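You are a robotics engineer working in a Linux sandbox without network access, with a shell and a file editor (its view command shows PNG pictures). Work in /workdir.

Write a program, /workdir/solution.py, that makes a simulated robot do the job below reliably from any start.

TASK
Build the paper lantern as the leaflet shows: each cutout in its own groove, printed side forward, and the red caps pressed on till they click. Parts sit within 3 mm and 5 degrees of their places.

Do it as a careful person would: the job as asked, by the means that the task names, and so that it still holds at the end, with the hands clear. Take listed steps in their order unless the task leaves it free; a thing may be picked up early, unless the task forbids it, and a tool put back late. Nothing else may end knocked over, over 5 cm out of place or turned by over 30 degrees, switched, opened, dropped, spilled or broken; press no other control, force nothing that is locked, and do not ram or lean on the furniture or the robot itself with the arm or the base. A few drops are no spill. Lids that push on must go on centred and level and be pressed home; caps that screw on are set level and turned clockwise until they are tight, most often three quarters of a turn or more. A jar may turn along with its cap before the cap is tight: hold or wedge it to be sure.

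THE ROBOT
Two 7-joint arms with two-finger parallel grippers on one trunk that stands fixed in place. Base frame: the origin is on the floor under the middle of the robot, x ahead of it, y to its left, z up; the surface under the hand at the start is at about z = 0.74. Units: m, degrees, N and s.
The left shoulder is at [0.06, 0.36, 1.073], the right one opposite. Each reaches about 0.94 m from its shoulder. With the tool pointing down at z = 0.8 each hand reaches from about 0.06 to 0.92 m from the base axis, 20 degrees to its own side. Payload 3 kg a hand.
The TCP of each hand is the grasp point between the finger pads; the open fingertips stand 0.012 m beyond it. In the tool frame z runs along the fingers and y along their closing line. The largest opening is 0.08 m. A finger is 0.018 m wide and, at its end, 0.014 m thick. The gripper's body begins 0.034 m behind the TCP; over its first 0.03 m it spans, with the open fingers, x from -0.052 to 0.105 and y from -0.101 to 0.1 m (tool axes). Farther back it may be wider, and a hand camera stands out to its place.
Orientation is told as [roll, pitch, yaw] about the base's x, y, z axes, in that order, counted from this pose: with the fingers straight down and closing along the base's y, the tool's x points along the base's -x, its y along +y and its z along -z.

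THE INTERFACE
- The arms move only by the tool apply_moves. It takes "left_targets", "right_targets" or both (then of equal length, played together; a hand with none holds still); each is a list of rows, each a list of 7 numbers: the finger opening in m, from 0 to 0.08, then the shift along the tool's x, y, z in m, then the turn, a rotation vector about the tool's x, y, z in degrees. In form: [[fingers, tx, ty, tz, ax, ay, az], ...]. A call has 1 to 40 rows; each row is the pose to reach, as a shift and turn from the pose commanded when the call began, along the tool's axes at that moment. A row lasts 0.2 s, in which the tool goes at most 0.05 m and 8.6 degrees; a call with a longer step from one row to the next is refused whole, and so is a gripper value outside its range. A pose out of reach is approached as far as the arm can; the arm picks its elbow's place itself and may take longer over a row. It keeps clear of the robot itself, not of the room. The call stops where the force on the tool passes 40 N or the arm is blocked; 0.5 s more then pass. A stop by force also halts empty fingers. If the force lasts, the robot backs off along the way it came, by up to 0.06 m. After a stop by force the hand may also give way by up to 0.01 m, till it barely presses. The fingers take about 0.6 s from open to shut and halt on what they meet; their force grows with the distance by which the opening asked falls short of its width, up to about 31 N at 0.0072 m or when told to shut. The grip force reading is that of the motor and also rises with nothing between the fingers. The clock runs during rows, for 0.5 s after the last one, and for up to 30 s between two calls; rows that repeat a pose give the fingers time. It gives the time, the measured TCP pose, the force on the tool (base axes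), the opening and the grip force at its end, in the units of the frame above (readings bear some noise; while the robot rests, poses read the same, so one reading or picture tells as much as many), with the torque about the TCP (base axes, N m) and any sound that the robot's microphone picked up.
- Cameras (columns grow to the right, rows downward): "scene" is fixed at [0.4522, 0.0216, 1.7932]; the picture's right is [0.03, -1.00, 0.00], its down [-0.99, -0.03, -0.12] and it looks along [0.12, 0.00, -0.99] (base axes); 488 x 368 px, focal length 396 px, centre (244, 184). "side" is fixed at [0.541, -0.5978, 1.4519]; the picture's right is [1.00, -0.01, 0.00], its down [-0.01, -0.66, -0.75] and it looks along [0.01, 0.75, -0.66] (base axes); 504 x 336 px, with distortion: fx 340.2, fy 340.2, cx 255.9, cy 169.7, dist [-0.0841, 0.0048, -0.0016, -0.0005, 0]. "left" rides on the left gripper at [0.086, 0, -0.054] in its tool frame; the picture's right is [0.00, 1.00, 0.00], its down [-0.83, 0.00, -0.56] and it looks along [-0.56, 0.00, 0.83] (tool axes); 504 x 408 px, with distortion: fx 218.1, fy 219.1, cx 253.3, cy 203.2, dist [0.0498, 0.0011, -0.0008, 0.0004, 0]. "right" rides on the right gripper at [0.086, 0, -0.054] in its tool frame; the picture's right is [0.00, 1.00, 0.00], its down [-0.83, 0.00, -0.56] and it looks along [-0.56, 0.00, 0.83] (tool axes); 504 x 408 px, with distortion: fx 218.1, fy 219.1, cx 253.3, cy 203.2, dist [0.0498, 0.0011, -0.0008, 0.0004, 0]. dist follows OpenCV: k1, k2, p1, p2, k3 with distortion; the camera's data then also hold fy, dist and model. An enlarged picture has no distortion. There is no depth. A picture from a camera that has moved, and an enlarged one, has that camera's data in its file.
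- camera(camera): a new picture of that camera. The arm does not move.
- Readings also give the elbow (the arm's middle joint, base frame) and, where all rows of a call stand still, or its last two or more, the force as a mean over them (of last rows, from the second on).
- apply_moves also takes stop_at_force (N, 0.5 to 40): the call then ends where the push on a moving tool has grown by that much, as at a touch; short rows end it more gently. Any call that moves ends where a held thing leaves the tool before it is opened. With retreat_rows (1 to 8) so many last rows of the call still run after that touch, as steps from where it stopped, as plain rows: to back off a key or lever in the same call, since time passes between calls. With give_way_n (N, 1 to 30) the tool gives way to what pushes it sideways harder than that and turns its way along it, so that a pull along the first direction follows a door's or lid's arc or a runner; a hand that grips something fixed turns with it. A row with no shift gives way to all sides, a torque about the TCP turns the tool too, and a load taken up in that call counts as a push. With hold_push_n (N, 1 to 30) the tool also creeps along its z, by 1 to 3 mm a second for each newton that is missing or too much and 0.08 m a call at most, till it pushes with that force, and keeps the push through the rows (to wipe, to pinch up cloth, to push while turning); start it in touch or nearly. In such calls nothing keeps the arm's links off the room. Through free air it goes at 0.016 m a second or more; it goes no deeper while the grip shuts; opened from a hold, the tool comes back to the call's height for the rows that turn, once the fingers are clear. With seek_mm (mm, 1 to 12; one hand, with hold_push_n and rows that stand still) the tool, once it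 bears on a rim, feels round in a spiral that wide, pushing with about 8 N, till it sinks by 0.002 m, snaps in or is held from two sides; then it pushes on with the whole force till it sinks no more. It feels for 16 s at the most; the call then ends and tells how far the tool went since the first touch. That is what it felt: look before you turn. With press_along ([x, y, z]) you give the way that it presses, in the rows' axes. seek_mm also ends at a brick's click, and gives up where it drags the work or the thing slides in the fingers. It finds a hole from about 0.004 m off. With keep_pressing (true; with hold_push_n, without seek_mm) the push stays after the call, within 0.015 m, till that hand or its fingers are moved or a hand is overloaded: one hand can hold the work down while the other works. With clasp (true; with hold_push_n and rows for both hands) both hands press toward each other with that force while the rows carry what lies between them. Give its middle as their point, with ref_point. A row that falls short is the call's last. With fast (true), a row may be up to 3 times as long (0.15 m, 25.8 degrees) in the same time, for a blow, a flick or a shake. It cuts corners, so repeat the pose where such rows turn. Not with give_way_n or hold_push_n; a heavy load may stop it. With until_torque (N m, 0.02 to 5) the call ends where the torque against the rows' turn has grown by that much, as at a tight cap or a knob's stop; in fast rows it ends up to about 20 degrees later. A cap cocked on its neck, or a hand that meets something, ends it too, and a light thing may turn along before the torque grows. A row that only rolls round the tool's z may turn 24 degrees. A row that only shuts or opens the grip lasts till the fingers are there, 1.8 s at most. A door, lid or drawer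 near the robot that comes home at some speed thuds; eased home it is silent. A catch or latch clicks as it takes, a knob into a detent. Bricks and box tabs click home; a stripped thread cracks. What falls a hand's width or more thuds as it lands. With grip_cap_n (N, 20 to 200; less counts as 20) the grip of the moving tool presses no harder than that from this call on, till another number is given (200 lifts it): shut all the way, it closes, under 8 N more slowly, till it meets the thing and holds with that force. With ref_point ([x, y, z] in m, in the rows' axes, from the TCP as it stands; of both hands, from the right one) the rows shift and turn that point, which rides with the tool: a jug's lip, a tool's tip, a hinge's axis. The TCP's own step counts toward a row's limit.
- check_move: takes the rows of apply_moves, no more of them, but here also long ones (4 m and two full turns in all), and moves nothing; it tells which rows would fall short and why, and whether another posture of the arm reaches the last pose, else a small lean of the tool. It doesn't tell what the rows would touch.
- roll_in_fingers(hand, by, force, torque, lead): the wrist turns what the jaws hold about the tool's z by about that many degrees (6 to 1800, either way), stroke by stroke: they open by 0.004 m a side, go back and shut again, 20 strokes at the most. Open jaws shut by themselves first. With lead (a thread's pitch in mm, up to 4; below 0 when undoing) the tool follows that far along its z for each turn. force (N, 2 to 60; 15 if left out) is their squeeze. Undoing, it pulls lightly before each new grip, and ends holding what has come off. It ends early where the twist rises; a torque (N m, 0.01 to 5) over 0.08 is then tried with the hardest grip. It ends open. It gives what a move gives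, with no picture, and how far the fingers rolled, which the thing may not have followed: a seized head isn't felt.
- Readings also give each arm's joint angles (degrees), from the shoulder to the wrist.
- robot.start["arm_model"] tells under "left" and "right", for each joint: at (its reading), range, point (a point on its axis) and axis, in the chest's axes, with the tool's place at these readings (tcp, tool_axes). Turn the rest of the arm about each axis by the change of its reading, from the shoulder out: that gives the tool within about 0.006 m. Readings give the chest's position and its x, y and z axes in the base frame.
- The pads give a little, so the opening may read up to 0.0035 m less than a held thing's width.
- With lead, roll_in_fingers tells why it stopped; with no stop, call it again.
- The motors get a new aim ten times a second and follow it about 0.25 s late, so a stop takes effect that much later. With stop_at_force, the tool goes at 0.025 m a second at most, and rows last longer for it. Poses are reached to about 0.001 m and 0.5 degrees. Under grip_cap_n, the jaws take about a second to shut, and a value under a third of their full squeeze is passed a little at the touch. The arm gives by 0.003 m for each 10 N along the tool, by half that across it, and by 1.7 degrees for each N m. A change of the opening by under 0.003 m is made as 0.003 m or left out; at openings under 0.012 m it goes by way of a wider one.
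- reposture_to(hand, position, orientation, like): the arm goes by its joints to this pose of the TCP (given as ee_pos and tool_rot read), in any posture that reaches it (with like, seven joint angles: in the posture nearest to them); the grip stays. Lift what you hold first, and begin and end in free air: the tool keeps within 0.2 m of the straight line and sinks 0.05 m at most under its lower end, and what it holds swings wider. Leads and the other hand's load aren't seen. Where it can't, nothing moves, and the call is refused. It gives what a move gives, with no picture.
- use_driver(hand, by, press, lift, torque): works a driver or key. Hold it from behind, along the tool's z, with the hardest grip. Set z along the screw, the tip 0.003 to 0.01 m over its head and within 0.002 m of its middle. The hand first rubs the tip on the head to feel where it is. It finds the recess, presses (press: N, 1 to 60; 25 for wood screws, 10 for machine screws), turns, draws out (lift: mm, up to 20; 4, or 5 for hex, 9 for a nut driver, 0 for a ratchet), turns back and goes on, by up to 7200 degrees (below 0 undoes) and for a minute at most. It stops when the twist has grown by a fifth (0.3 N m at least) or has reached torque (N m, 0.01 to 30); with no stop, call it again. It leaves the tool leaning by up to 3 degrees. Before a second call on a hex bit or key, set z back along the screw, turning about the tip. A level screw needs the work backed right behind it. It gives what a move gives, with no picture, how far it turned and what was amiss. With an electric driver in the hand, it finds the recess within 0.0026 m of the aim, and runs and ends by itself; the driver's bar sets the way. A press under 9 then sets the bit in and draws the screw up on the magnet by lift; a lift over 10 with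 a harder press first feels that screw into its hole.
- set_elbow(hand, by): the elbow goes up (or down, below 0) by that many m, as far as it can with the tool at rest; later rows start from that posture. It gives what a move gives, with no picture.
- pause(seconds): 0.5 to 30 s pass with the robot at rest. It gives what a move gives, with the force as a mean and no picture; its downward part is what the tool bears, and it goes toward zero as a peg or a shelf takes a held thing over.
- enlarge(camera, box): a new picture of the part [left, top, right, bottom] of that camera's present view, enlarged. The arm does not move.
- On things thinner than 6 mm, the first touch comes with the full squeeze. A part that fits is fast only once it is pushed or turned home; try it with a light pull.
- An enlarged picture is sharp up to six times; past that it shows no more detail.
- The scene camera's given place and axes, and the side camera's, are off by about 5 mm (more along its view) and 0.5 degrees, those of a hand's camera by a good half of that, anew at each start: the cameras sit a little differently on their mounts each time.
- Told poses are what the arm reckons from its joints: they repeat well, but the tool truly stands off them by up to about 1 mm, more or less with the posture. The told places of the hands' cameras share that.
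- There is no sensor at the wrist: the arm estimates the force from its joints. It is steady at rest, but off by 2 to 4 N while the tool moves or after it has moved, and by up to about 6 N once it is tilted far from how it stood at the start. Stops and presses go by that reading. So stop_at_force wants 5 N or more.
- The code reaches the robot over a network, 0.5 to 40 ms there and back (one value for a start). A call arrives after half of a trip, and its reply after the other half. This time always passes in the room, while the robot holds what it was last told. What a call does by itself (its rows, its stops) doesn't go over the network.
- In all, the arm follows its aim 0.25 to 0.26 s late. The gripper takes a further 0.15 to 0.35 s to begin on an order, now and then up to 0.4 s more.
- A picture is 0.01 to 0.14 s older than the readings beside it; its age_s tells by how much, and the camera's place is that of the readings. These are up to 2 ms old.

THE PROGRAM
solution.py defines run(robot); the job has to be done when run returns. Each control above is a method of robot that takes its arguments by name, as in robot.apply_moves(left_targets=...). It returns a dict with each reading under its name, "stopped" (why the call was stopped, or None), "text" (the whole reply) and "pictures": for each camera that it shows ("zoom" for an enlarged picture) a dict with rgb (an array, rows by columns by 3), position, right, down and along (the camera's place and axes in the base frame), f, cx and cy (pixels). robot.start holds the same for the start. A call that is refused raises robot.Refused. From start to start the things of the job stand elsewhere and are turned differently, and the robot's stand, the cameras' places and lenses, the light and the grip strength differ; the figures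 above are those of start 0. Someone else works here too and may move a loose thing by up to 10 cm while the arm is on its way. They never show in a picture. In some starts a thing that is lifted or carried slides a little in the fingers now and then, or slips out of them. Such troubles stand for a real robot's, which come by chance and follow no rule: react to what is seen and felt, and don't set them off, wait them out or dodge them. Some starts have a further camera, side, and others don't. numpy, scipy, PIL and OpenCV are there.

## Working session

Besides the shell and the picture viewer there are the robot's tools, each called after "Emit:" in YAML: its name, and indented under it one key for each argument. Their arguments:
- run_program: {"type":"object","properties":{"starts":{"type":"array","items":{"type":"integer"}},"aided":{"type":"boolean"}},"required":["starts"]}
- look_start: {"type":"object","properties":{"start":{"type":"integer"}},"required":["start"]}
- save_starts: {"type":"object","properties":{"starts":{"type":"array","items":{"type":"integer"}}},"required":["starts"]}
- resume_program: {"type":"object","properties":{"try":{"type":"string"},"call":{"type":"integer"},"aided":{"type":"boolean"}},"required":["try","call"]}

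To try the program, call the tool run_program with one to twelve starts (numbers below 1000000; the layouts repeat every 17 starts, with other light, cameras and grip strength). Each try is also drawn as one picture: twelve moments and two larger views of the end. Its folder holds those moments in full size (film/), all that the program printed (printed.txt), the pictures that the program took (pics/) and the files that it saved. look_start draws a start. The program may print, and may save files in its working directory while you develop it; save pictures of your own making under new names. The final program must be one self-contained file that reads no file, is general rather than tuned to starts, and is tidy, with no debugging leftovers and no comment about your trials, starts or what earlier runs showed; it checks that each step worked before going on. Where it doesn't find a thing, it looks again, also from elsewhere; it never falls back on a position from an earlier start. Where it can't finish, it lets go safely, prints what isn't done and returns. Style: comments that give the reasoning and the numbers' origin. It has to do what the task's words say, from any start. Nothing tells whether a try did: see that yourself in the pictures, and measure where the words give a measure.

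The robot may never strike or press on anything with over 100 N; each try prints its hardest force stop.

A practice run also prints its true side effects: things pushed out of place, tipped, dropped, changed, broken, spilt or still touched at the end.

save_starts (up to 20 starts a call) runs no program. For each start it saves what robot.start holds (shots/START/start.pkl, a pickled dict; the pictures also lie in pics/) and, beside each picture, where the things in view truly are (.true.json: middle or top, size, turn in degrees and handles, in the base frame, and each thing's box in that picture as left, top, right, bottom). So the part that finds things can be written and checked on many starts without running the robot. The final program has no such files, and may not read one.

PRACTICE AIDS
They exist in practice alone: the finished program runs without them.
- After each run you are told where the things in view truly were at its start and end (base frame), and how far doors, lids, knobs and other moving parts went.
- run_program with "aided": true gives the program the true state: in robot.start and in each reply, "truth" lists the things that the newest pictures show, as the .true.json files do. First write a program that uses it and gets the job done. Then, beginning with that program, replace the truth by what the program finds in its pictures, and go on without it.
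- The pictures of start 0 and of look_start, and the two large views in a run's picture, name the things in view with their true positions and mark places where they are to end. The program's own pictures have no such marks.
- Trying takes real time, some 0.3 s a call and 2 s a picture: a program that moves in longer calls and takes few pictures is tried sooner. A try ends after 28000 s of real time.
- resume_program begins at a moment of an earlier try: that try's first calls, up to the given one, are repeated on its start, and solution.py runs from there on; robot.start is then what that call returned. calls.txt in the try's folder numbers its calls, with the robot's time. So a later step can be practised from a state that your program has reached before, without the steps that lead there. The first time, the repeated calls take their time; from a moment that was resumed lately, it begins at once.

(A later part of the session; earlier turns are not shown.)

Emit:
run_program:
  starts: [138,148,149,150,151,152,153,154,155,156,157,158]

```text
start 138: the program ran to its end; ended at 541 s after 349 calls; force stops 0; side effects: none; picture: runs/044_start138/film.png
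truly, at the start (base frame, m): lantern frame middle [0.543, 0.064, 0.815], turned 92.0 degrees; gate cutout middle [0.735, -0.2, 0.806], turned -90.0 degrees; fir cutout middle [0.695, 0.24, 0.806], turned -90.0 degrees; village cutout middle [0.775, -0.2, 0.806], turned -90.0 degrees; forest cutout middle [0.775, 0.24, 0.806], turned -90.0 degrees; mountain cutout middle [0.695, -0.2, 0.806], turned -90.0 degrees; star cutout middle [0.737, 0.24, 0.806], turned -90.0 degrees; diffuser sheet middle [0.815, 0.24, 0.806], turned -90.0 degrees; roof frame middle [0.532, 0.287, 0.763], turned -3.0 degrees; battery tealight middle [0.41, -0.123, 0.759], turned -51.0 degrees; battery tealight middle [0.395, -0.23, 0.759], turned 116.0 degrees; pin cap middle [0.578, -0.151, 0.758], turned 81.0 degrees; pin cap middle [0.659, -0.327, 0.758], turned -2.0 degrees; project board middle [0.69, 0.02, 0.744], turned -90.0 degrees; card stand middle [0.755, 0.24, 0.764], turned -90.0 degrees; card stand middle [0.735, -0.2, 0.764], turned -90.0 degrees
truly, at the end (base frame, m): lantern frame middle [0.543, 0.064, 0.815], turned 92.0 degrees; gate cutout middle [0.617, 0.066, 0.814], turned 92.0 degrees; fir cutout middle [0.602, 0.067, 0.814], turned 92.0 degrees; village cutout middle [0.587, 0.065, 0.814], turned 92.0 degrees; forest cutout middle [0.572, 0.066, 0.814], turned 92.0 degrees; mountain cutout middle [0.557, 0.065, 0.814], turned 92.0 degrees; star cutout middle [0.542, 0.065, 0.814], turned 92.0 degrees; diffuser sheet middle [0.528, 0.063, 0.814], turned 92.0 degrees; roof frame middle [0.573, 0.065, 0.882], turned 92.0 degrees; battery tealight middle [0.485, 0.021, 0.781], turned -20.0 degrees; battery tealight middle [0.484, 0.104, 0.781], turned 138.0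 degrees; pin cap middle [0.57, 0.148, 0.883], turned 72.0 degrees; pin cap middle [0.575, -0.018, 0.883], turned 29.0 degrees
A setback: the forest caught 80 mm short of its seat.
The lantern is built.

start 148: the program ran to its end; ended at 512 s after 339 calls; force stops 0; side effects: none; picture: runs/044_start148/film.png
truly, at the start (base frame, m): lantern frame middle [0.642, 0.17, 0.815], turned -90.0 degrees; gate cutout middle [0.735, -0.05, 0.806], turned -90.0 degrees; fir cutout middle [0.695, 0.39, 0.806], turned -90.0 degrees; village cutout middle [0.775, -0.05, 0.806], turned -90.0 degrees; forest cutout middle [0.775, 0.39, 0.806], turned -90.0 degrees; mountain cutout middle [0.695, -0.05, 0.806], turned -90.0 degrees; star cutout middle [0.737, 0.39, 0.806], turned -90.0 degrees; diffuser sheet middle [0.815, 0.39, 0.806], turned -90.0 degrees; roof frame middle [0.552, 0.435, 0.763], turned -105.0 degrees; battery tealight middle [0.62, -0.004, 0.767], turned -54.0 degrees; battery tealight middle [0.539, -0.052, 0.767], turned 58.0 degrees; pin cap middle [0.444, -0.027, 0.75], turned -49.0 degrees; pin cap middle [0.696, -0.189, 0.758], turned -145.0 degrees; card stand middle [0.735, -0.05, 0.764], turned -90.0 degrees; project board middle [0.69, 0.17, 0.744], turned -90.0 degrees; card stand middle [0.755, 0.39, 0.764], turned -90.0 degrees
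truly, at the end (base frame, m): lantern frame middle [0.642, 0.17, 0.815], turned -90.0 degrees; gate cutout middle [0.569, 0.17, 0.814], turned -90.0 degrees; fir cutout middle [0.583, 0.171, 0.814], turned -90.0 degrees; village cutout middle [0.598, 0.17, 0.814], turned -90.0 degrees; forest cutout middle [0.614, 0.171, 0.814], turned -90.0 degrees; mountain cutout middle [0.629, 0.17, 0.814], turned -90.0 degrees; star cutout middle [0.644, 0.169, 0.814], turned -90.0 degrees; diffuser sheet middle [0.658, 0.171, 0.814], turned -90.0 degrees; roof frame middle [0.614, 0.171, 0.882], turned -90.0 degrees; battery tealight middle [0.702, 0.128, 0.781], turned 116.0 degrees; battery tealight middle [0.702, 0.212, 0.781], turned 64.0 degrees; pin cap middle [0.613, 0.253, 0.883], turned -16.0 degrees; pin cap middle [0.613, 0.087, 0.883], turned -125.0 degrees; napkin middle [0.393, -0.569, 0.761], its own corners [[0.404, -0.524, 0.74], [0.447, -0.615, 0.747], [0.327, -0.682, 0.74], [0.28, -0.516, 0.74]], 35% lying open
The lantern is built.

start 149: the program ran to its end; ended at 578 s after 353 calls; force stops 0; side effects: none; picture: runs/044_start149/film.png
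truly, at the start (base frame, m): lantern frame middle [0.596, 0.118, 0.815], turned 167.0 degrees; gate cutout middle [0.785, -0.15, 0.806], turned -90.0 degrees; fir cutout middle [0.745, 0.29, 0.806], turned -90.0 degrees; village cutout middle [0.825, -0.15, 0.806], turned -90.0 degrees; forest cutout middle [0.825, 0.29, 0.806], turned -90.0 degrees; mountain cutout middle [0.745, -0.15, 0.806], turned -90.0 degrees; star cutout middle [0.787, 0.29, 0.806], turned -90.0 degrees; diffuser sheet middle [0.865, 0.29, 0.806], turned -90.0 degrees; roof frame middle [0.563, 0.349, 0.762], turned 136.0 degrees; battery tealight middle [0.515, -0.152, 0.759], turned -104.0 degrees; battery tealight middle [0.611, -0.268, 0.767], turned -17.0 degrees; pin cap middle [0.609, -0.07, 0.758], turned -9.0 degrees; pin cap middle [0.796, -0.294, 0.758], turned 148.0 degrees; card stand middle [0.785, -0.15, 0.764], turned -90.0 degrees
truly, at the end (base frame, m): lantern frame middle [0.596, 0.118, 0.815], turned 167.0 degrees; gate cutout middle [0.613, 0.19, 0.814], turned 167.0 degrees; fir cutout middle [0.609, 0.176, 0.814], turned 167.0 degrees; village cutout middle [0.605, 0.161, 0.814], turned 167.0 degrees; forest cutout middle [0.603, 0.146, 0.814], turned 167.0 degrees; mountain cutout middle [0.599, 0.132, 0.814], turned 167.0 degrees; star cutout middle [0.595, 0.118, 0.814], turned 167.0 degrees; diffuser sheet middle [0.592, 0.103, 0.814], turned 167.0 degrees; roof frame middle [0.602, 0.146, 0.882], turned -13.0 degrees; battery tealight middle [0.542, 0.07, 0.781], turned -82.0 degrees; battery tealight middle [0.624, 0.052, 0.781], turned -60.0 degrees; pin cap middle [0.683, 0.128, 0.883], turned 6.0 degrees; pin cap middle [0.522, 0.165, 0.883], turned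 -164.0 degrees; napkin middle [0.443, -0.669, 0.761], its own corners [[0.453, -0.625, 0.74], [0.496, -0.715, 0.747], [0.377, -0.782, 0.74], [0.33, -0.616, 0.74]], 35% lying open
A setback: the tealight isn't where it was.
The lantern is built.

start 150: the program ran to its end; ended at 546 s after 349 calls; force stops 0; side effects: none; picture: runs/044_start150/film.png
truly, at the start (base frame, m): lantern frame middle [0.642, 0.068, 0.815], turned -89.0 degrees; gate cutout middle [0.737, -0.151, 0.806], turned -89.0 degrees; fir cutout middle [0.692, 0.288, 0.806], turned -89.0 degrees; village cutout middle [0.777, -0.151, 0.806], turned -89.0 degrees; forest cutout middle [0.772, 0.289, 0.806], turned -89.0 degrees; mountain cutout middle [0.697, -0.152, 0.806], turned -89.0 degrees; star cutout middle [0.734, 0.289, 0.806], turned -89.0 degrees; diffuser sheet middle [0.812, 0.29, 0.806], turned -89.0 degrees; roof frame middle [0.519, 0.304, 0.762], turned -175.0 degrees; battery tealight middle [0.559, -0.086, 0.767], turned -83.0 degrees; battery tealight middle [0.454, -0.172, 0.759], turned 151.0 degrees; pin cap middle [0.536, -0.17, 0.758], turned -111.0 degrees; pin cap middle [0.692, -0.301, 0.758], turned -95.0 degrees; card stand middle [0.737, -0.151, 0.764], turned -89.0 degrees; card stand middle [0.752, 0.289, 0.764], turned -89.0 degrees; project board middle [0.69, 0.068, 0.744], turned -89.0 degrees
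truly, at the end (base frame, m): lantern frame middle [0.642, 0.068, 0.815], turned -89.0 degrees; gate cutout middle [0.568, 0.067, 0.814], turned -89.0 degrees; fir cutout middle [0.583, 0.068, 0.814], turned -90.0 degrees; village cutout middle [0.598, 0.067, 0.814], turned -89.0 degrees; forest cutout middle [0.613, 0.068, 0.814], turned -90.0 degrees; mountain cutout middle [0.628, 0.069, 0.814], turned -89.0 degrees; star cutout middle [0.643, 0.068, 0.814], turned -90.0 degrees; diffuser sheet middle [0.657, 0.069, 0.814], turned -89.0 degrees; roof frame middle [0.613, 0.068, 0.882], turned 91.0 degrees; battery tealight middle [0.701, 0.111, 0.781], turned -102.0 degrees; battery tealight middle [0.702, 0.027, 0.781], turned 172.0 degrees; pin cap middle [0.614, -0.015, 0.883], turned -101.0 degrees; pin cap middle [0.612, 0.151, 0.883], turned -55.0 degrees
The lantern is built.

start 151: the program ran to its end; ended at 535 s after 347 calls; force stops 0; side effects: none; picture: runs/044_start151/film.png
truly, at the start (base frame, m): lantern frame middle [0.642, 0.12, 0.815], turned -90.0 degrees; gate cutout middle [0.735, -0.1, 0.806], turned -90.0 degrees; fir cutout middle [0.695, 0.34, 0.806], turned -90.0 degrees; village cutout middle [0.775, -0.1, 0.806], turned -90.0 degrees; forest cutout middle [0.775, 0.34, 0.806], turned -90.0 degrees; mountain cutout middle [0.695, -0.1, 0.806], turned -90.0 degrees; star cutout middle [0.737, 0.34, 0.806], turned -90.0 degrees; diffuser sheet middle [0.815, 0.34, 0.806], turned -90.0 degrees; roof frame middle [0.546, 0.39, 0.763], turned -116.0 degrees; battery tealight middle [0.607, -0.09, 0.767], turned -102.0 degrees; battery tealight middle [0.516, -0.167, 0.764], turned 28.0 degrees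; pin cap middle [0.517, -0.098, 0.75], turned 105.0 degrees; pin cap middle [0.727, -0.213, 0.758], turned 143.0 degrees; card stand middle [0.755, 0.34, 0.764], turned -90.0 degrees; project board middle [0.69, 0.12, 0.744], turned -90.0 degrees; card stand middle [0.735, -0.1, 0.764], turned -90.0 degrees
truly, at the end (base frame, m): lantern frame middle [0.642, 0.12, 0.815], turned -90.0 degrees; gate cutout middle [0.568, 0.12, 0.814], turned -90.0 degrees; fir cutout middle [0.584, 0.12, 0.814], turned -90.0 degrees; village cutout middle [0.598, 0.12, 0.814], turned -90.0 degrees; forest cutout middle [0.613, 0.121, 0.814], turned -90.0 degrees; mountain cutout middle [0.628, 0.12, 0.814], turned -90.0 degrees; star cutout middle [0.644, 0.12, 0.814], turned -90.0 degrees; diffuser sheet middle [0.658, 0.12, 0.814], turned -90.0 degrees; roof frame middle [0.613, 0.12, 0.882], turned -90.0 degrees; battery tealight middle [0.702, 0.077, 0.781], turned 168.0 degrees; battery tealight middle [0.701, 0.162, 0.781], turned 77.0 degrees; pin cap middle [0.613, 0.203, 0.883], turned 134.0 degrees; pin cap middle [0.613, 0.037, 0.883], turned 161.0 degrees; napkin middle [0.393, -0.619, 0.761], its own corners [[0.404, -0.574, 0.74], [0.447, -0.665, 0.747], [0.327, -0.732, 0.74], [0.28, -0.566, 0.74]], 35% lying open
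A setback: the diffuser slipped out of the fingers.
The lantern is built.

start 152: the program ran to its end; ended at 488 s after 316 calls; force stops 0; side effects: none; picture: runs/044_start152/film.png
truly, at the start (base frame, m): lantern frame middle [0.579, 0.107, 0.815], turned -86.0 degrees; gate cutout middle [0.735, -0.1, 0.806], turned -90.0 degrees; fir cutout middle [0.695, 0.34, 0.806], turned -90.0 degrees; village cutout middle [0.775, -0.1, 0.806], turned -90.0 degrees; forest cutout middle [0.775, 0.34, 0.806], turned -90.0 degrees; mountain cutout middle [0.695, -0.1, 0.806], turned -90.0 degrees; star cutout middle [0.737, 0.34, 0.806], turned -90.0 degrees; diffuser sheet middle [0.815, 0.34, 0.806], turned -90.0 degrees; roof frame middle [0.547, 0.341, 0.763], turned 118.0 degrees; battery tealight middle [0.534, -0.08, 0.767], turned -97.0 degrees; battery tealight middle [0.467, -0.205, 0.759], turned -82.0 degrees; pin cap middle [0.548, -0.034, 0.758], turned 32.0 degrees; pin cap middle [0.652, -0.233, 0.758], turned -149.0 degrees; card stand middle [0.755, 0.34, 0.764], turned -90.0 degrees; project board middle [0.69, 0.12, 0.744], turned -90.0 degrees; card stand middle [0.735, -0.1, 0.764], turned -90.0 degrees
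truly, at the end (base frame, m): lantern frame middle [0.579, 0.107, 0.815], turned -86.0 degrees; gate cutout middle [0.505, 0.103, 0.814], turned -86.0 degrees; fir cutout middle [0.521, 0.103, 0.814], turned -86.0 degrees; village cutout middle [0.536, 0.104, 0.814], turned -86.0 degrees; forest cutout middle [0.551, 0.106, 0.814], turned -86.0 degrees; mountain cutout middle [0.565, 0.107, 0.814], turned -86.0 degrees; star cutout middle [0.581, 0.107, 0.814], turned -86.0 degrees; diffuser sheet middle [0.595, 0.109, 0.814], turned -86.0 degrees; roof frame middle [0.551, 0.105, 0.882], turned 94.0 degrees; battery tealight middle [0.642, 0.071, 0.781], turned -103.0 degrees; battery tealight middle [0.636, 0.153, 0.781], turned -48.0 degrees; pin cap middle [0.556, 0.023, 0.883], turned 17.0 degrees; pin cap middle [0.544, 0.188, 0.883], turned -114.0 degrees; napkin middle [0.393, -0.619, 0.761], its own corners [[0.403, -0.575, 0.74], [0.446, -0.665, 0.747], [0.327, -0.732, 0.74], [0.28, -0.566, 0.74]], 35% lying open
The lantern is built.

start 153: the program ran to its end; ended at 524 s after 342 calls; force stops 0; side effects: none; picture: runs/044_start153/film.png
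truly, at the start (base frame, m): lantern frame middle [0.642, 0.12, 0.815], turned -90.0 degrees; gate cutout middle [0.735, -0.1, 0.806], turned -90.0 degrees; fir cutout middle [0.695, 0.34, 0.806], turned -90.0 degrees; village cutout middle [0.775, -0.1, 0.806], turned -90.0 degrees; forest cutout middle [0.775, 0.34, 0.806], turned -90.0 degrees; mountain cutout middle [0.695, -0.1, 0.806], turned -90.0 degrees; star cutout middle [0.737, 0.34, 0.806], turned -90.0 degrees; diffuser sheet middle [0.815, 0.34, 0.806], turned -90.0 degrees; roof frame middle [0.534, 0.344, 0.763], turned 159.0 degrees; battery tealight middle [0.537, -0.193, 0.767], turned -117.0 degrees; battery tealight middle [0.6, -0.16, 0.767], turned 60.0 degrees; pin cap middle [0.549, -0.063, 0.758], turned -24.0 degrees; pin cap middle [0.699, -0.225, 0.758], turned 92.0 degrees; card stand middle [0.735, -0.1, 0.764], turned -90.0 degrees; napkin middle [0.608, -0.632, 0.763], its own corners [[0.628, -0.604, 0.742], [0.659, -0.673, 0.76], [0.683, -0.685, 0.786], [0.515, -0.699, 0.74]], 27% lying open
truly, at the end (base frame, m): lantern frame middle [0.642, 0.12, 0.815], turned -90.0 degrees; gate cutout middle [0.568, 0.119, 0.814], turned -90.0 degrees; fir cutout middle [0.583, 0.121, 0.814], turned -90.0 degrees; village cutout middle [0.598, 0.121, 0.814], turned -90.0 degrees; forest cutout middle [0.613, 0.12, 0.814], turned -90.0 degrees; mountain cutout middle [0.628, 0.12, 0.814], turned -90.0 degrees; star cutout middle [0.643, 0.12, 0.814], turned -90.0 degrees; diffuser sheet middle [0.658, 0.12, 0.814], turned -90.0 degrees; roof frame middle [0.614, 0.12, 0.882], turned -90.0 degrees; battery tealight middle [0.701, 0.162, 0.781], turned -106.0 degrees; battery tealight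 middle [0.701, 0.077, 0.781], turned 0.0 degrees; pin cap middle [0.613, 0.203, 0.883], turned -14.0 degrees; pin cap middle [0.613, 0.037, 0.883], turned 109.0 degrees; napkin middle [0.393, -0.619, 0.761], its own corners [[0.403, -0.575, 0.74], [0.446, -0.665, 0.747], [0.327, -0.732, 0.74], [0.28, -0.566, 0.74]], 35% lying open
A setback: the diffuser slipped out of the fingers.
The lantern is built.

start 154: the program ran to its end; ended at 484 s after 318 calls; force stops 0; side effects: none; picture: runs/044_start154/film.png
truly, at the start (base frame, m): lantern frame middle [0.595, 0.012, 0.815], turned -17.0 degrees; gate cutout middle [0.73, -0.2, 0.806], turned -90.0 degrees; fir cutout middle [0.691, 0.24, 0.806], turned -90.0 degrees; village cutout middle [0.77, -0.2, 0.806], turned -90.0 degrees; forest cutout middle [0.771, 0.24, 0.806], turned -90.0 degrees; mountain cutout middle [0.69, -0.2, 0.806], turned -90.0 degrees; star cutout middle [0.733, 0.24, 0.806], turned -90.0 degrees; diffuser sheet middle [0.811, 0.239, 0.806], turned -90.0 degrees; roof frame middle [0.543, 0.32, 0.763], turned -88.0 degrees; battery tealight middle [0.532, -0.236, 0.767], turned -143.0 degrees; battery tealight middle [0.527, -0.322, 0.767], turned 3.0 degrees; pin cap middle [0.6, -0.265, 0.758], turned -164.0 degrees; pin cap middle [0.648, -0.261, 0.758], turned -103.0 degrees; project board middle [0.685, 0.02, 0.744], turned -90.0 degrees; card stand middle [0.751, 0.24, 0.764], turned -90.0 degrees; card stand middle [0.73, -0.2, 0.764], turned -90.0 degrees
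truly, at the end (base frame, m): lantern frame middle [0.595, 0.012, 0.815], turned -17.0 degrees; gate cutout middle [0.574, -0.059, 0.814], turned -17.0 degrees; fir cutout middle [0.577, -0.044, 0.814], turned -17.0 degrees; village cutout middle [0.583, -0.03, 0.814], turned -17.0 degrees; forest cutout middle [0.586, -0.015, 0.814], turned -17.0 degrees; mountain cutout middle [0.591, -0.002, 0.814], turned -17.0 degrees; star cutout middle [0.596, 0.013, 0.814], turned -17.0 degrees; diffuser sheet middle [0.6, 0.027, 0.814], turned -17.0 degrees; roof frame middle [0.587, -0.016, 0.882], turned 163.0 degrees; battery tealight middle [0.653, 0.057, 0.781], turned -100.0 degrees; battery tealight middle [0.572, 0.082, 0.781], turned 57.0 degrees; pin cap middle [0.507, 0.009, 0.883], turned -130.0 degrees; pin cap middle [0.666, -0.04, 0.883], turned -59.0 degrees
The lantern is built.

start 155: the program ran to its end; ended at 612 s after 391 calls; force stops 0; side effects: none; picture: runs/044_start155/film.png
truly, at the start (base frame, m): lantern frame middle [0.543, 0.064, 0.815], turned 92.0 degrees; gate cutout middle [0.735, -0.2, 0.806], turned -90.0 degrees; fir cutout middle [0.695, 0.24, 0.806], turned -90.0 degrees; village cutout middle [0.775, -0.2, 0.806], turned -90.0 degrees; forest cutout middle [0.775, 0.24, 0.806], turned -90.0 degrees; mountain cutout middle [0.695, -0.2, 0.806], turned -90.0 degrees; star cutout middle [0.737, 0.24, 0.806], turned -90.0 degrees; diffuser sheet middle [0.815, 0.24, 0.806], turned -90.0 degrees; roof frame middle [0.532, 0.287, 0.763], turned -3.0 degrees; battery tealight middle [0.41, -0.123, 0.759], turned -51.0 degrees; battery tealight middle [0.395, -0.23, 0.759], turned 116.0 degrees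; pin cap middle [0.578, -0.151, 0.758], turned 81.0 degrees; pin cap middle [0.659, -0.327, 0.758], turned -2.0 degrees; card stand middle [0.755, 0.24, 0.764], turned -90.0 degrees; project board middle [0.69, 0.02, 0.744], turned -90.0 degrees; card stand middle [0.735, -0.2, 0.764], turned -90.0 degrees
truly, at the end (base frame, m): lantern frame middle [0.543, 0.064, 0.815], turned 92.0 degrees; gate cutout middle [0.617, 0.066, 0.814], turned 92.0 degrees; fir cutout middle [0.602, 0.067, 0.814], turned 92.0 degrees; village cutout middle [0.587, 0.066, 0.814], turned 92.0 degrees; forest cutout middle [0.572, 0.064, 0.814], turned 92.0 degrees; mountain cutout middle [0.557, 0.065, 0.814], turned 92.0 degrees; star cutout middle [0.542, 0.064, 0.814], turned 92.0 degrees; diffuser sheet middle [0.527, 0.064, 0.814], turned 92.0 degrees; roof frame middle [0.573, 0.065, 0.882], turned 92.0 degrees; battery tealight middle [0.485, 0.022, 0.781], turned -30.0 degrees; battery tealight middle [0.483, 0.103, 0.781], turned 127.0 degrees; pin cap middle [0.57, 0.148, 0.883], turned 73.0 degrees; pin cap middle [0.575, -0.018, 0.883], turned 30.0 degrees
A setback: the forest caught 79 mm short of its seat.
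A setback: the fir caught 79 mm short of its seat.
The lantern is built.

start 156: the program ran to its end; ended at 480 s after 321 calls; force stops 0; side effects: none; picture: runs/044_start156/film.png
truly, at the start (base frame, m): lantern frame middle [0.594, 0.042, 0.815], turned -90.0 degrees; gate cutout middle [0.735, -0.2, 0.806], turned -90.0 degrees; fir cutout middle [0.695, 0.24, 0.806], turned -90.0 degrees; village cutout middle [0.775, -0.2, 0.806], turned -90.0 degrees; forest cutout middle [0.775, 0.24, 0.806], turned -90.0 degrees; mountain cutout middle [0.695, -0.2, 0.806], turned -90.0 degrees; star cutout middle [0.737, 0.24, 0.806], turned -90.0 degrees; diffuser sheet middle [0.815, 0.24, 0.806], turned -90.0 degrees; roof frame middle [0.537, 0.258, 0.763], turned 62.0 degrees; battery tealight middle [0.558, -0.145, 0.767], turned -134.0 degrees; battery tealight middle [0.539, -0.208, 0.767], turned 62.0 degrees; pin cap middle [0.61, -0.213, 0.758], turned 1.0 degrees; pin cap middle [0.653, -0.292, 0.758], turned -139.0 degrees; project board middle [0.69, 0.02, 0.744], turned -90.0 degrees; card stand middle [0.755, 0.24, 0.764], turned -90.0 degrees; card stand middle [0.735, -0.2, 0.764], turned -90.0 degrees
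truly, at the end (base frame, m): lantern frame middle [0.594, 0.042, 0.815], turned -90.0 degrees; gate cutout middle [0.52, 0.042, 0.814], turned -90.0 degrees; fir cutout middle [0.535, 0.042, 0.814], turned -90.0 degrees; village cutout middle [0.55, 0.042, 0.814], turned -90.0 degrees; forest cutout middle [0.566, 0.042, 0.814], turned -90.0 degrees; mountain cutout middle [0.58, 0.042, 0.814], turned -90.0 degrees; star cutout middle [0.595, 0.042, 0.814], turned -90.0 degrees; diffuser sheet middle [0.61, 0.042, 0.814], turned -89.0 degrees; roof frame middle [0.565, 0.042, 0.882], turned -90.0 degrees; battery tealight middle [0.654, 0.002, 0.781], turned -134.0 degrees; battery tealight middle [0.652, 0.084, 0.781], turned 82.0 degrees; pin cap middle [0.566, -0.041, 0.883], turned 21.0 degrees; pin cap middle [0.564, 0.125, 0.883], turned -99.0 degrees
The lantern is built.

start 157: the program ran to its end; ended at 505 s after 330 calls; force stops 0; side effects: none; picture: runs/044_start157/film.png
truly, at the start (base frame, m): lantern frame middle [0.677, 0.063, 0.815], turned -112.0 degrees; gate cutout middle [0.785, -0.15, 0.806], turned -90.0 degrees; fir cutout middle [0.745, 0.29, 0.806], turned -90.0 degrees; village cutout middle [0.825, -0.15, 0.806], turned -90.0 degrees; forest cutout middle [0.825, 0.29, 0.806], turned -90.0 degrees; mountain cutout middle [0.745, -0.15, 0.806], turned -90.0 degrees; star cutout middle [0.787, 0.29, 0.806], turned -90.0 degrees; diffuser sheet middle [0.865, 0.29, 0.806], turned -90.0 degrees; roof frame middle [0.606, 0.298, 0.763], turned -99.0 degrees; battery tealight middle [0.567, -0.146, 0.764], turned -126.0 degrees; battery tealight middle [0.649, -0.259, 0.767], turned 94.0 degrees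; pin cap middle [0.595, -0.096, 0.758], turned -115.0 degrees; pin cap middle [0.867, -0.229, 0.758], turned -80.0 degrees; project board middle [0.74, 0.07, 0.744], turned -90.0 degrees; card stand middle [0.805, 0.29, 0.764], turned -90.0 degrees; card stand middle [0.785, -0.15, 0.764], turned -90.0 degrees
truly, at the end (base frame, m): lantern frame middle [0.677, 0.064, 0.815], turned -112.0 degrees; gate cutout middle [0.609, 0.092, 0.814], turned -112.0 degrees; fir cutout middle [0.622, 0.086, 0.814], turned -112.0 degrees; village cutout middle [0.637, 0.081, 0.814], turned -112.0 degrees; forest cutout middle [0.65, 0.076, 0.814], turned -112.0 degrees; mountain cutout middle [0.664, 0.069, 0.814], turned -112.0 degrees; star cutout middle [0.678, 0.063, 0.814], turned -112.0 degrees; diffuser sheet middle [0.692, 0.058, 0.814], turned -112.0 degrees; roof frame middle [0.65, 0.074, 0.882], turned -112.0 degrees; battery tealight middle [0.748, 0.08, 0.781], turned -98.0 degrees; battery tealight middle [0.716, 0.003, 0.781], turned 92.0 degrees; pin cap middle [0.619, -0.002, 0.883], turned -110.0 degrees; pin cap middle [0.681, 0.152, 0.883], turned -1.0 degrees; napkin middle [0.443, -0.669, 0.761], its own corners [[0.453, -0.625, 0.74], [0.496, -0.715, 0.747], [0.377, -0.782, 0.74], [0.33, -0.616, 0.74]], 35% lying open
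The lantern is built.

start 158: the program ran to its end; ended at 737 s after 432 calls; force stops 0; side effects: none; picture: runs/044_start158/film.png
truly, at the start (base frame, m): lantern frame middle [0.593, 0.017, 0.815], turned 162.0 degrees; gate cutout middle [0.735, -0.2, 0.806], turned -90.0 degrees; fir cutout middle [0.695, 0.24, 0.806], turned -90.0 degrees; village cutout middle [0.775, -0.2, 0.806], turned -90.0 degrees; forest cutout middle [0.775, 0.24, 0.806], turned -90.0 degrees; mountain cutout middle [0.695, -0.2, 0.806], turned -90.0 degrees; star cutout middle [0.737, 0.24, 0.806], turned -90.0 degrees; diffuser sheet middle [0.815, 0.24, 0.806], turned -90.0 degrees; roof frame middle [0.509, 0.23, 0.762], turned -17.0 degrees; battery tealight middle [0.52, -0.26, 0.765], turned 8.0 degrees; battery tealight middle [0.532, -0.144, 0.767], turned 101.0 degrees; pin cap middle [0.531, -0.308, 0.758], turned -2.0 degrees; pin cap middle [0.653, -0.158, 0.758], turned -112.0 degrees; card stand middle [0.755, 0.24, 0.764], turned -90.0 degrees; project board middle [0.69, 0.02, 0.744], turned -90.0 degrees; card stand middle [0.735, -0.2, 0.764], turned -90.0 degrees
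truly, at the end (base frame, m): lantern frame middle [0.594, 0.017, 0.815], turned 162.0 degrees; gate cutout middle [0.617, 0.088, 0.814], turned 162.0 degrees; fir cutout middle [0.612, 0.073, 0.814], turned 162.0 degrees; village cutout middle [0.607, 0.059, 0.814], turned 162.0 degrees; forest cutout middle [0.603, 0.044, 0.814], turned 162.0 degrees; mountain cutout middle [0.598, 0.03, 0.814], turned 162.0 degrees; star cutout middle [0.593, 0.017, 0.814], turned 161.0 degrees; diffuser sheet middle [0.589, 0.002, 0.814], turned 162.0 degrees; roof frame middle [0.603, 0.046, 0.882], turned -18.0 degrees; battery tealight middle [0.614, -0.052, 0.781], turned -121.0 degrees; battery tealight middle [0.536, -0.026, 0.781], turned 95.0 degrees; pin cap middle [0.682, 0.019, 0.883], turned 16.0 degrees; pin cap middle [0.524, 0.071, 0.883], turned -21.0 degrees
A setback: the diffuser slipped out of the fingers.
A setback: the star slipped out of the fingers.
A setback: a move was refused (row 1 steps farther than a row can; nothing moved).
The lantern is built.
```

```bash
cd /workdir; grep -n "refused" -B14 -A8 runs/044_start158/log.txt | cut -c1-230; python dev/margins.py 44 | cut -c1-200 | tail -30
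```

```text
434-307 541.9     apply l 20 [0.0 -154.1 56.6 -61.0]  -> [461.3 62.8 1066.0] F [-0.5 0.9 0.1] w 1.3 g 36 
435-308 543.8     apply l 7 [0.0 30.6 -27.6 -14.5]  -> [420.4 60.7 1080.0] F [1.1 1.7 -1.3] w 1.3 g 36 
436-309 547.8     apply r 17 [80.0 -70.0 210.7 -44.9]  -> [420.2 -199.1 1148.0] F [1.9 0.6 0.0] w 80.0 g 0 
437-310 549.0     set_e r 1 [0.0 0.0 0.0 0.0] {'hand': 'right', 'by': 0.3} -> [420.0 -199.0 1148.1] F [1.9 -1.4 0.7] w 80.0 g 0 right hand out of reach, approached as far as the arm can: row 1
438-311 549.0   fit [311] fir 0.75/163 moved [-0.1 -0.1 -0.2][0.0 -0.1 -0.0] at [411.4 59.1 1078.8] -179.7 tilt 179.7
439-311 549.0   fit [311] finger 1.00/19 moved [0.2 -0.0 1.0][0.0 0.0 0.0] at [420.1 59.2 1078.6] -179.7 tilt 179.6
440-312 551.6     repos r 1 [0.0 0.0 0.0 0.0] {'hand': 'right', 'position': [0.35009999999999997, -0.41, 1.1031], 'orientation': [0.0, 0.0, 0.0], 'like': [0.0, -50.0, 0.0, 155.0, 0.0, 75.0, 0.0]} -> [350.4 -410.1 1103.2] F [0.5 1.
441-313 556.2     apply l 20 [0.0 -156.9 7.6 58.0]  -> [577.6 70.1 1021.7] F [-0.3 2.2 -0.7] w 1.3 g 36 
442-314 558.1     apply l 7 [0.0 36.3 12.3 15.0]  -> [615.8 71.6 1006.7] F [-1.0 1.1 1.3] w 1.3 g 36 
443-314 558.1       off seat [0.4 0.2 151.1][-0.2 -0.2 0.3]
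444-316 558.1   fit [315, 316] frame 0.87/486 moved [-0.3 -0.4 -0.1][-0.0 0.1 -0.0] at [601.9 42.8 746.7] 161.5 tilt 0.3
445-316 558.1   fit [316] corners 0.17/6 moved [-0.5 0.0 0.0][0.0 0.1 -0.0] at [-5.2 0.0 94.4] -180.0 tilt 0.2
446-316 558.1 show_card left
447-317 563.3     apply l 20 [0.0 -146.0 57.0 -59.2]  -> [458.8 64.1 1065.6] F [-0.9 2.6 0.0] w 1.3 g 36 
448:317 563.3 TROUBLE a move was refused (row 1 steps farther than a row can; nothing moved)
449-317 563.3 set_in left 
450-318 567.9     apply l 20 [0.0 -114.5 107.6 58.7]  -> [615.9 72.7 1007.0] F [0.0 0.7 0.3] w 1.3 g 36 
451-318 567.9       off seat [-0.9 0.0 151.7][0.4 0.4 0.6]
452-319 568.9     apply l 2 [0.0 0.0 0.8 0.1]  -> [615.1 72.3 1007.0] F [-0.2 0.2 0.2] w 1.3 g 36 
453-319 568.9       off seat [0.8 -0.4 151.7][-0.2 -0.2 -0.3]
454-321 568.9   fit [320, 321] frame 0.91/433 moved [0.1 -0.3 -0.1][0.0 0.0 -0.0] at [601.8 42.6 746.6] 161.5 tilt 0.3
455-321 568.9   fit [321] corners 0.33/6 moved [-0.7 -0.0 -0.2][0.0 -0.1 -0.0] at [-5.1 -0.0 94.6] -180.0 tilt 0.3
456-321 568.9 show_card left
('examine', 'cap', 2) 48 p5 0.94 med 1.00 minseen 66 0.89(044:153@53) 0.92(044:156@55) 0.94(044:148@51) 0.94 0.94 0.94 0.95 0.97 0.98
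('examine', 'roof', 1) 12 p5 0.92 med 0.94 minseen 339 0.91(044:153@33) 0.92(044:148@35) 0.92(044:150@33) 0.93 0.93 0.94 0.94 0.95 0.95
('examine', 'roof', 2) 24 p5 0.77 med 0.88 minseen 721 0.76(044:149@39) 0.77(044:158@37) 0.78(044:153@35) 0.79 0.79 0.82 0.83 0.84 0.84
('examine', 'tealight', 1) 31 p5 0.14 med 1.00 minseen 0 0.00(044:155@72) 0.00(044:155@74) 0.28(044:150@44) 0.46 0.47 0.73 0.77 0.98 0.99
('examine', 'tealight', 2) 52 p5 0.52 med 0.99 minseen 174 0.26(044:155@68) 0.27(044:155@44) 0.46(044:155@44) 0.57 0.83 0.91 0.93 0.94 0.95
('seated', 'CARD', 1) 83 p5 0.93 med 0.99 minseen 117 0.92(044:153@275) 0.92(044:157@146) 0.93(044:152@118) 0.93 0.93 0.93 0.94 0.96 0.96
('seated', 'cap', 1) 24 p5 0.97 med 1.00 minseen 34 0.97(044:156@299) 0.97(044:158@408) 0.98(044:138@325) 1.00 1.00 1.00 1.00 1.00 1.00
('seated', 'frame', 2) 143 p5 0.80 med 0.91 minseen 463 0.77(044:149@352) 0.77(044:153@318) 0.78(044:155@390) 0.78 0.79 0.80 0.80 0.80 0.80
('seated', 'roof', 1) 12 p5 0.83 med 0.86 minseen 435 0.83(044:153@297) 0.83(044:154@273) 0.83(044:148@292) 0.85 0.85 0.86 0.86 0.88 0.88
('seated', 'tealight', 1) 24 p5 0.98 med 1.00 minseen 60 0.98(044:155@126) 0.98(044:138@100) 0.98(044:150@107) 0.98 1.00 1.00 1.00 1.00 1.00
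('set_in', 'cap', 1) 48 p5 0.93 med 1.00 minseen 24 0.80(044:153@308) 0.89(044:158@419) 0.93(044:138@314) 0.94 0.94 0.94 0.95 0.95 0.96
('set_in', 'corners', 1) 189 p5 0.67 med 1.00 minseen 6 0.00(044:138@193) 0.00(044:148@253) 0.00(044:155@219) 0.00 0.17 0.33 0.50 0.50 0.50
('set_in', 'frame', 2) 309 p5 0.77 med 0.92 minseen 303 0.67(044:148@330) 0.69(044:138@317) 0.73(044:148@307) 0.74 0.74 0.74 0.74 0.74 0.75
('set_in', 'roof', 1) 25 p5 0.75 med 0.81 minseen 322 0.75(044:158@376) 0.75(044:158@376) 0.76(044:158@379) 0.77 0.78 0.78 0.78 0.79 0.79
('set_in', 'tealight', 1) 48 p5 0.95 med 0.99 minseen 54 0.90(044:150@100) 0.93(044:152@64) 0.95(044:152@87) 0.96 0.96 0.96 0.96 0.97 0.97
('show_card', 'CARD', 1) 9 p5 0.80 med 0.98 minseen 160 0.75(044:158@311) 0.88(044:150@128) 0.94(044:158@326) 0.96 0.98 0.99 0.99 0.99 1.00
('survey', '', 4) 48 p5 0.90 med 0.94 minseen 34 0.90(044:150@26) 0.90(044:149@19) 0.90(044:154@18) 0.91 0.91 0.91 0.91 0.91 0.92
('survey', 'card', 1) 132 p5 0.36 med 1.00 minseen 77 0.21(044:148@29) 0.29(044:149@33) 0.30(044:157@32) 0.31 0.31 0.33 0.35 0.36 0.36
('survey', 'frame', 1) 84 p5 0.89 med 0.93 minseen 548 0.84(044:149@19) 0.87(044:154@18) 0.87(044:148@19) 0.88 0.89 0.89 0.89 0.90 0.90
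('survey', 'mat', 3) 12 p5 0.79 med 0.92 minseen 179 0.74(044:154@26) 0.84(044:153@27) 0.87(044:157@26) 0.89 0.91 0.92 0.92 0.92 0.93
('survey', 'stand', 1) 36 p5 0.90 med 0.96 minseen 42 0.77(044:154@33) 0.88(044:148@33) 0.91(044:156@29) 0.91 0.93 0.93 0.94 0.94 0.94
('take', 'CARD', 1) 174 p5 0.90 med 0.97 minseen 89 0.68(044:158@299) 0.71(044:158@297) 0.78(044:150@146) 0.84 0.85 0.85 0.89 0.89 0.89
('take', 'CARD', 2) 87 p5 0.91 med 0.97 minseen 180 0.66(044:158@299) 0.85(044:150@146) 0.87(044:138@216) 0.87 0.91 0.91 0.91 0.91 0.92
('take', 'cap', 1) 48 p5 1.00 med 1.00 minseen 32 0.97(044:150@328) 0.98(044:148@318) 1.00(044:138@305) 1.00 1.00 1.00 1.00 1.00 1.00
('take', 'cap', 2) 24 p5 1.00 med 1.00 minseen 84 0.99(044:148@320) 1.00(044:148@297) 1.00(044:151@305) 1.00 1.00 1.00 1.00 1.00 1.00
('take', 'roof', 1) 24 p5 0.88 med 0.92 minseen 315 0.82(044:150@286) 0.88(044:153@280) 0.88(044:138@285) 0.88 0.88 0.89 0.89 0.89 0.90
('take', 'roof', 2) 12 p5 0.89 med 0.91 minseen 756 0.88(044:156@259) 0.89(044:154@256) 0.89(044:150@286) 0.91 0.91 0.91 0.91 0.92 0.92
('take', 'stand', 1) 87 p5 0.90 med 0.94 minseen 116 0.88(044:148@136) 0.89(044:153@143) 0.89(044:156@122) 0.90 0.90 0.90 0.91 0.91 0.91
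('take', 'tealight', 1) 50 p5 0.97 med 1.00 minseen 87 0.00(044:149@84) 0.94(044:148@86) 0.96(044:149@104) 0.98 0.98 0.99 0.99 0.99 0.99
('take', 'tealight', 2) 24 p5 0.99 med 1.00 minseen 187 0.97(044:149@104) 0.99(044:158@82) 0.99(044:148@88) 1.00 1.00 1.00 1.00 1.00 1.00
```

```bash
cd /workdir; for r in 138 155; do grep -n "caught" -B17 -A17 runs/044_start$r/log.txt | grep -v "repos\|apply . [0-9]* .*\]  ->" | cut -c1-190 | cut -d- -f2- | head -34; echo; done
```

```text
178 300.8       off seat [-0.1 0.6 150.8][0.1 0.0 -0.2]
180 300.8   fit [179, 180] frame 0.91/781 moved [0.2 0.2 -0.5][0.0 -0.1 -0.0] at [572.7 64.7 747.3] 91.7 tilt 0.1
180 300.8   fit [180] corners 1.00/6 moved [-0.2 -0.0 0.0][0.0 -0.0 0.0] at [-15.2 0.0 93.7] -0.0 tilt 0.0
181 303.6     apply l 4 [0.0 -0.1 1.3 40.2] {'stop_at_force': 8.0} -> [571.9 79.4 965.9] F [-0.2 -1.7 -0.1] w 1.6 g 22 
181 303.6       off seat [-0.5 0.2 110.7][0.2 0.1 -0.6]
183 303.6   fit [182, 183] frame 0.91/704 moved [0.4 0.2 0.1][0.0 -0.1 0.0] at [572.9 65.1 747.4] 91.7 tilt 0.2
183 303.6   fit [183] corners 1.00/6 moved [-0.5 -0.0 -0.1][-0.0 0.1 -0.0] at [-15.5 0.0 93.8] 0.0 tilt 0.1
184 305.1     apply l 3 [0.0 0.0 -0.2 -0.1] {'stop_at_force': 8.0} -> [571.9 79.4 965.9] F [-0.5 -1.4 -0.4] w 1.6 g 22 
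184 305.1       off seat [-0.8 0.1 110.8][0.2 0.3 0.3]
186 305.1   fit [185, 186] frame 0.89/710 moved [-0.2 -0.1 0.1][-0.0 0.0 -0.0] at [573.1 64.9 747.5] 91.7 tilt 0.2
186 305.1   fit [186] corners 1.00/6 moved [-0.4 -0.0 -0.1][-0.0 0.1 -0.0] at [-15.5 0.0 93.8] 0.0 tilt 0.1
187 306.3       off seat [0.6 0.1 109.9][0.2 0.2 0.2]
188 307.6     apply l 18 [0.0 0.0 0.3 86.2] {'stop_at_force': 8.0} -> [572.3 80.0 958.7] F [0.5 -1.2 -0.8] w 1.6 g 21 stopped in row 4 (left hand): touch
188 307.6       off seat [0.6 -0.7 103.4][-0.0 -0.2 0.1]
189 308.3       off seat [0.4 -0.2 111.0][-0.0 -0.1 0.1]
279:189 308.3 TROUBLE the forest caught 80 mm short of its seat
189 308.3 set_in left 
190 309.2       off seat [1.4 -0.2 150.5][-0.0 -0.2 0.2]
191 310.4       off seat [-0.3 -0.2 150.7][-0.0 0.3 0.2]
193 310.4   fit [192, 193] frame 0.90/773 moved [-0.0 -0.0 -0.2][-0.0 0.1 0.0] at [573.1 64.9 747.3] 91.7 tilt 0.1
193 310.4   fit [193] corners 0.00/6 moved [0.0 0.0 0.0][0.0 0.0 0.0] at [-15.1 0.0 93.7] 0.0 tilt 0.1
193 310.4 show_card left
196 319.0     set_e r 1 [0.0 0.0 0.0 0.0] {'hand': 'right', 'by': 0.3} -> [418.6 -199.7 1148.1] F [-1.4 -0.1 -0.5] w 79.6 g 0 right hand out of reach, approached as far as the arm can: r
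197 319.0   fit [197] forest 0.99/164 moved [-0.1 0.2 0.1][-0.0 -0.2 -0.0] at [418.4 60.3 1080.9] 179.7 tilt 177.6
197 319.0   fit [197] finger 0.89/19 moved [1.0 -0.0 0.3][0.0 0.0 -0.0] at [418.8 60.2 1080.1] 179.7 tilt 179.9
199 324.9       off seat [0.2 -0.2 150.1][-0.2 -0.1 0.3]
201 324.9   fit [200, 201] frame 0.90/795 moved [-0.1 0.0 -0.0][-0.0 0.1 -0.0] at [573.1 64.8 747.3] 91.7 tilt 0.1

205 347.3 set_in left 
207 353.4       off seat [-0.2 0.1 150.0][-0.2 0.2 0.1]
209 353.4   fit [208, 209] frame 0.92/771 moved [0.0 0.1 -0.4][-0.0 -0.1 0.0] at [572.8 65.1 747.2] 91.8 tilt 0.1
209 353.4   fit [209] corners 1.00/6 moved [-0.4 -0.0 -0.0][0.0 0.1 0.0] at [-15.0 0.0 93.7] -0.0 tilt 0.1
210 356.3     apply l 3 [0.0 -0.2 0.3 39.9] {'stop_at_force': 8.0} -> [571.1 79.8 965.9] F [1.4 0.5 0.9] w 1.6 g 26 
210 356.3       off seat [0.1 0.7 111.0][-0.0 0.2 -0.4]
212 356.3   fit [211, 212] frame 0.92/682 moved [0.3 -0.0 -0.2][0.0 -0.1 -0.0] at [572.8 65.4 747.0] 91.7 tilt 0.2
212 356.3   fit [212] corners 1.00/6 moved [-0.5 -0.0 -0.1][-0.0 0.1 0.0] at [-15.1 0.0 93.8] -0.0 tilt 0.1
213 357.5       off seat [0.4 -0.4 109.8][0.0 0.3 -0.4]
214 358.8     apply l 18 [0.0 0.2 -0.1 86.1] {'stop_at_force': 8.0} -> [571.9 79.2 958.4] F [0.3 -0.1 1.9] w 1.6 g 26 stopped in row 4 (left hand): touch
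214 358.8       off seat [-0.1 -0.6 103.2][-0.3 -0.1 -0.4]
215 359.5       off seat [0.3 -0.0 111.6][0.1 0.2 -0.4]
310:215 359.5 TROUBLE the forest caught 79 mm short of its seat
215 359.5 set_in left 
216 360.5       off seat [0.7 0.6 150.5][0.1 0.1 -0.3]
217 361.6       off seat [1.0 -0.1 150.7][0.1 0.2 -0.4]
219 361.6   fit [218, 219] frame 0.92/768 moved [-0.2 -0.0 0.0][-0.0 0.1 0.0] at [572.9 65.2 747.0] 91.7 tilt 0.1
219 361.6   fit [219] corners 0.00/6 moved [0.0 0.0 0.0][0.0 0.0 0.0] at [-14.6 0.0 93.7] 0.0 tilt 0.0
219 361.6 show_card left
222 370.4     set_e r 1 [0.0 0.0 0.0 0.0] {'hand': 'right', 'by': 0.3} -> [418.9 -199.8 1148.3] F [1.4 1.1 0.1] w 80.0 g 0 right hand out of reach, approached as far as the arm can: row 
223 370.4   fit [223] forest 0.99/160 moved [-0.2 1.0 0.1][-0.1 0.2 -0.1] at [419.2 61.3 1080.6] 179.9 tilt 177.9
223 370.4   fit [223] finger 0.95/19 moved [0.4 -0.0 0.0][0.0 0.0 0.0] at [419.5 60.3 1080.1] 179.9 tilt 179.9
225 376.4       off seat [0.7 0.2 151.1][0.1 -0.1 0.2]
227 376.4   fit [226, 227] frame 0.92/795 moved [-0.1 -0.2 0.0][-0.0 0.0 0.0] at [573.1 65.1 747.0] 91.8 tilt 0.1
-
269 441.5 set_in left 
271 447.8       off seat [-0.3 -0.3 150.7][0.1 0.1 -0.4]
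273 447.8   fit [272, 273] frame 0.91/577 moved [0.7 0.3 -0.2][0.0 -0.3 -0.1] at [572.6 65.5 747.3] 91.6 tilt 0.2
273 447.8   fit [273] corners 1.00/6 moved [-0.2 0.0 0.1][0.0 -0.0 0.0] at [-14.5 -0.0 93.7] -0.0 tilt 0.2
274 450.6     apply l 3 [0.0 -0.1 0.6 39.8] {'stop_at_force': 8.0} -> [602.0 81.1 966.2] F [0.2 -0.8 0.5] w 1.6 g 26 
274 450.6       off seat [0.7 -0.1 111.3][0.2 0.3 -0.2]
276 450.6   fit [275, 276] frame 0.88/539 moved [0.3 -0.0 -0.1][-0.0 -0.1 0.1] at [572.6 65.7 747.1] 91.7 tilt 0.3
276 450.6   fit [276] corners 1.00/6 moved [-0.3 0.0 0.1][-0.0 -0.0 -0.0] at [-14.6 -0.0 93.8] 0.0 tilt 0.2
277 451.8       off seat [-0.4 0.2 109.9][0.2 0.4 -0.3]
```

```bash
cd /workdir; grep -v "apply\|repos\|set_e" runs/044_start155/log.txt | awk '$1>=38 && $1<=82' | cut -c1-150; grep -v "apply\|repos\|set_e" runs/044_start150/log.txt | awk '$1>=40 && $1<=52' | cut -c1-150
```

```text
 38  70.7   fit [36, 38] roof 0.86/949 moved [0.1 -0.1 0.1][0.2 -0.1 -0.1] at [532.7 287.3 746.2] 176.9 tilt 0.1
 38  70.7   fit [36, 38] roof 0.96/860 moved [-0.1 -0.2 -0.4][-0.1 0.0 0.0] at [532.8 287.4 745.8] 177.0 tilt 0.1
 38  70.7 examine tealight
 42  77.3   fit [42] tealight 0.77/86 moved [0.1 0.7 -8.1][1.6 -4.5 -0.0] at [415.2 -112.1 728.7] -2.5 tilt 21.6
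 44  80.3   fit [42, 44] tealight 0.27/180 moved [0.0 -1.0 4.9][-2.2 3.2 -0.0] at [414.2 -114.5 733.0] -1.5 tilt 18.0
 44  80.3   fit [42, 44] tealight 0.46/176 moved [-0.1 0.4 -2.1][2.0 -1.6 -0.0] at [414.4 -113.1 731.3] -2.0 tilt 20.6
 44  80.3 examine tealight
 46  83.8   fit [46] tealight 0.99/88 moved [0.1 0.2 -0.4][0.1 0.1 0.0] at [396.1 -229.3 739.6] 0.0 tilt 0.1
 48  86.7   fit [46, 48] tealight 0.95/179 moved [-0.2 -0.4 0.6][0.3 -0.2 0.0] at [395.9 -229.7 740.3] -0.0 tilt 0.5
 48  86.7   fit [46, 48] tealight 0.99/179 moved [-0.2 0.3 -0.6][-0.3 0.1 0.0] at [395.7 -229.9 739.7] -0.0 tilt 0.1
 48  86.7 examine tealight
 51  93.9   fit [51] tealight 0.46/57 moved [1.8 -0.4 -0.4][-0.0 -3.3 0.0] at [793.0 -250.3 750.7] -1.7 tilt 20.9
 51  93.9 examine cap
 53  98.8   fit [53] cap 1.00/35 moved [-0.0 -0.1 0.4][0.0 -0.5 0.0] at [660.0 -326.6 748.4] -0.0 tilt 0.5
 55 101.5   fit [53, 55] cap 0.94/114 moved [-0.0 0.1 -0.4][0.3 0.2 0.0] at [660.0 -326.5 748.0] 0.0 tilt 0.4
 55 101.5   fit [53, 55] cap 1.00/72 moved [-0.2 -0.2 0.0][-0.7 0.6 -0.0] at [659.8 -326.7 748.0] 0.0 tilt 0.5
 55 101.5 examine cap
 57 104.1   fit [57] cap 1.00/56 moved [-0.3 -0.3 0.6][0.6 -0.3 -0.0] at [578.8 -150.6 748.6] -0.0 tilt 0.7
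 59 106.9   fit [57, 59] cap 0.98/116 moved [0.1 0.1 -0.4][-0.6 0.2 -0.0] at [578.9 -150.5 748.2] -0.0 tilt 0.1
 59 106.9   fit [57, 59] cap 1.00/72 moved [-0.0 0.0 0.1][0.2 0.2 -0.0] at [578.9 -150.4 748.3] -0.0 tilt 0.2
 63 114.5 examine tealight
 66 121.7   fit [66] tealight 0.73/86 moved [0.1 0.8 -7.5][1.1 -4.4 -0.0] at [415.1 -112.2 729.4] -2.4 tilt 21.2
 68 124.9   fit [66, 68] tealight 0.26/174 moved [0.2 -0.9 5.1][-1.3 3.6 0.0] at [414.2 -114.6 733.9] -1.4 tilt 18.1
 68 124.9   fit [66, 68] tealight 0.57/177 moved [-1.5 -3.2 4.5][-9.0 4.0 -0.0] at [413.1 -119.8 736.9] -0.6 tilt 8.4
 68 124.9 examine tealight
 72 132.0   fit [72] tealight 0.00/0 moved [0.0 0.0 0.0][0.0 0.0 0.0] at [988.0 536.0 736.0] 5.3 tilt 33.9
 72 132.0 examine tealight
 74 133.8   fit [74] tealight 0.00/0 moved [0.0 0.0 0.0][0.0 0.0 0.0] at [960.0 514.0 736.0] 5.3 tilt 33.9
 78 142.0 examine tealight
 80 146.2   fit [80] tealight 1.00/91 moved [0.2 2.0 -4.6][0.1 0.1 0.0] at [410.7 -122.5 739.4] 0.0 tilt 0.2
 82 149.3   fit [80, 82] tealight 0.96/184 moved [0.2 -0.0 0.6][0.2 -0.5 -0.0] at [410.9 -122.6 740.0] -0.0 tilt 0.5
 82 149.3   fit [80, 82] tealight 1.00/185 moved [0.3 0.1 -0.5][-0.3 0.5 0.0] at [411.1 -122.4 739.5] -0.0 tilt 0.1
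 82 149.3 plan tealight right grasp [0.0 0.0 22.5] lean 16 width 36.9 odd False tool tilt 16 cpu 2.4
 82 149.3 take 
 41  75.1   fit [39, 41] tealight 0.93/181 moved [-0.1 0.2 0.8][-0.2 -0.0 0.0] at [454.4 -170.9 740.1] -0.0 tilt 0.4
 41  75.1   fit [39, 41] tealight 0.98/181 moved [-0.3 -0.2 -0.6][0.3 0.1 -0.0] at [454.1 -171.1 739.5] -0.0 tilt 0.2
 41  75.1 examine tealight
 44  82.8   fit [44] tealight 0.28/54 moved [2.4 -0.3 2.0][0.3 -4.6 0.0] at [799.2 226.2 753.0] -0.0 tilt 28.6
 44  82.8 examine cap
 48  91.4   fit [48] cap 1.00/32 moved [-0.2 0.1 -0.1][-0.3 0.1 -0.0] at [691.9 -300.1 747.9] -0.0 tilt 0.3
 50  94.2   fit [48, 50] cap 0.98/116 moved [0.1 0.2 0.0][0.3 0.3 0.0] at [692.0 -299.9 747.9] -0.0 tilt 0.3
 50  94.2   fit [48, 50] cap 1.00/68 moved [0.1 0.0 0.1][-0.2 -0.4 -0.0] at [692.1 -299.9 748.0] -0.0 tilt 0.1
 50  94.2 examine cap
 52  97.2   fit [52] cap 1.00/44 moved [-0.0 0.2 0.2][0.0 0.1 -0.0] at [535.5 -169.5 748.2] -0.0 tilt 0.1
```

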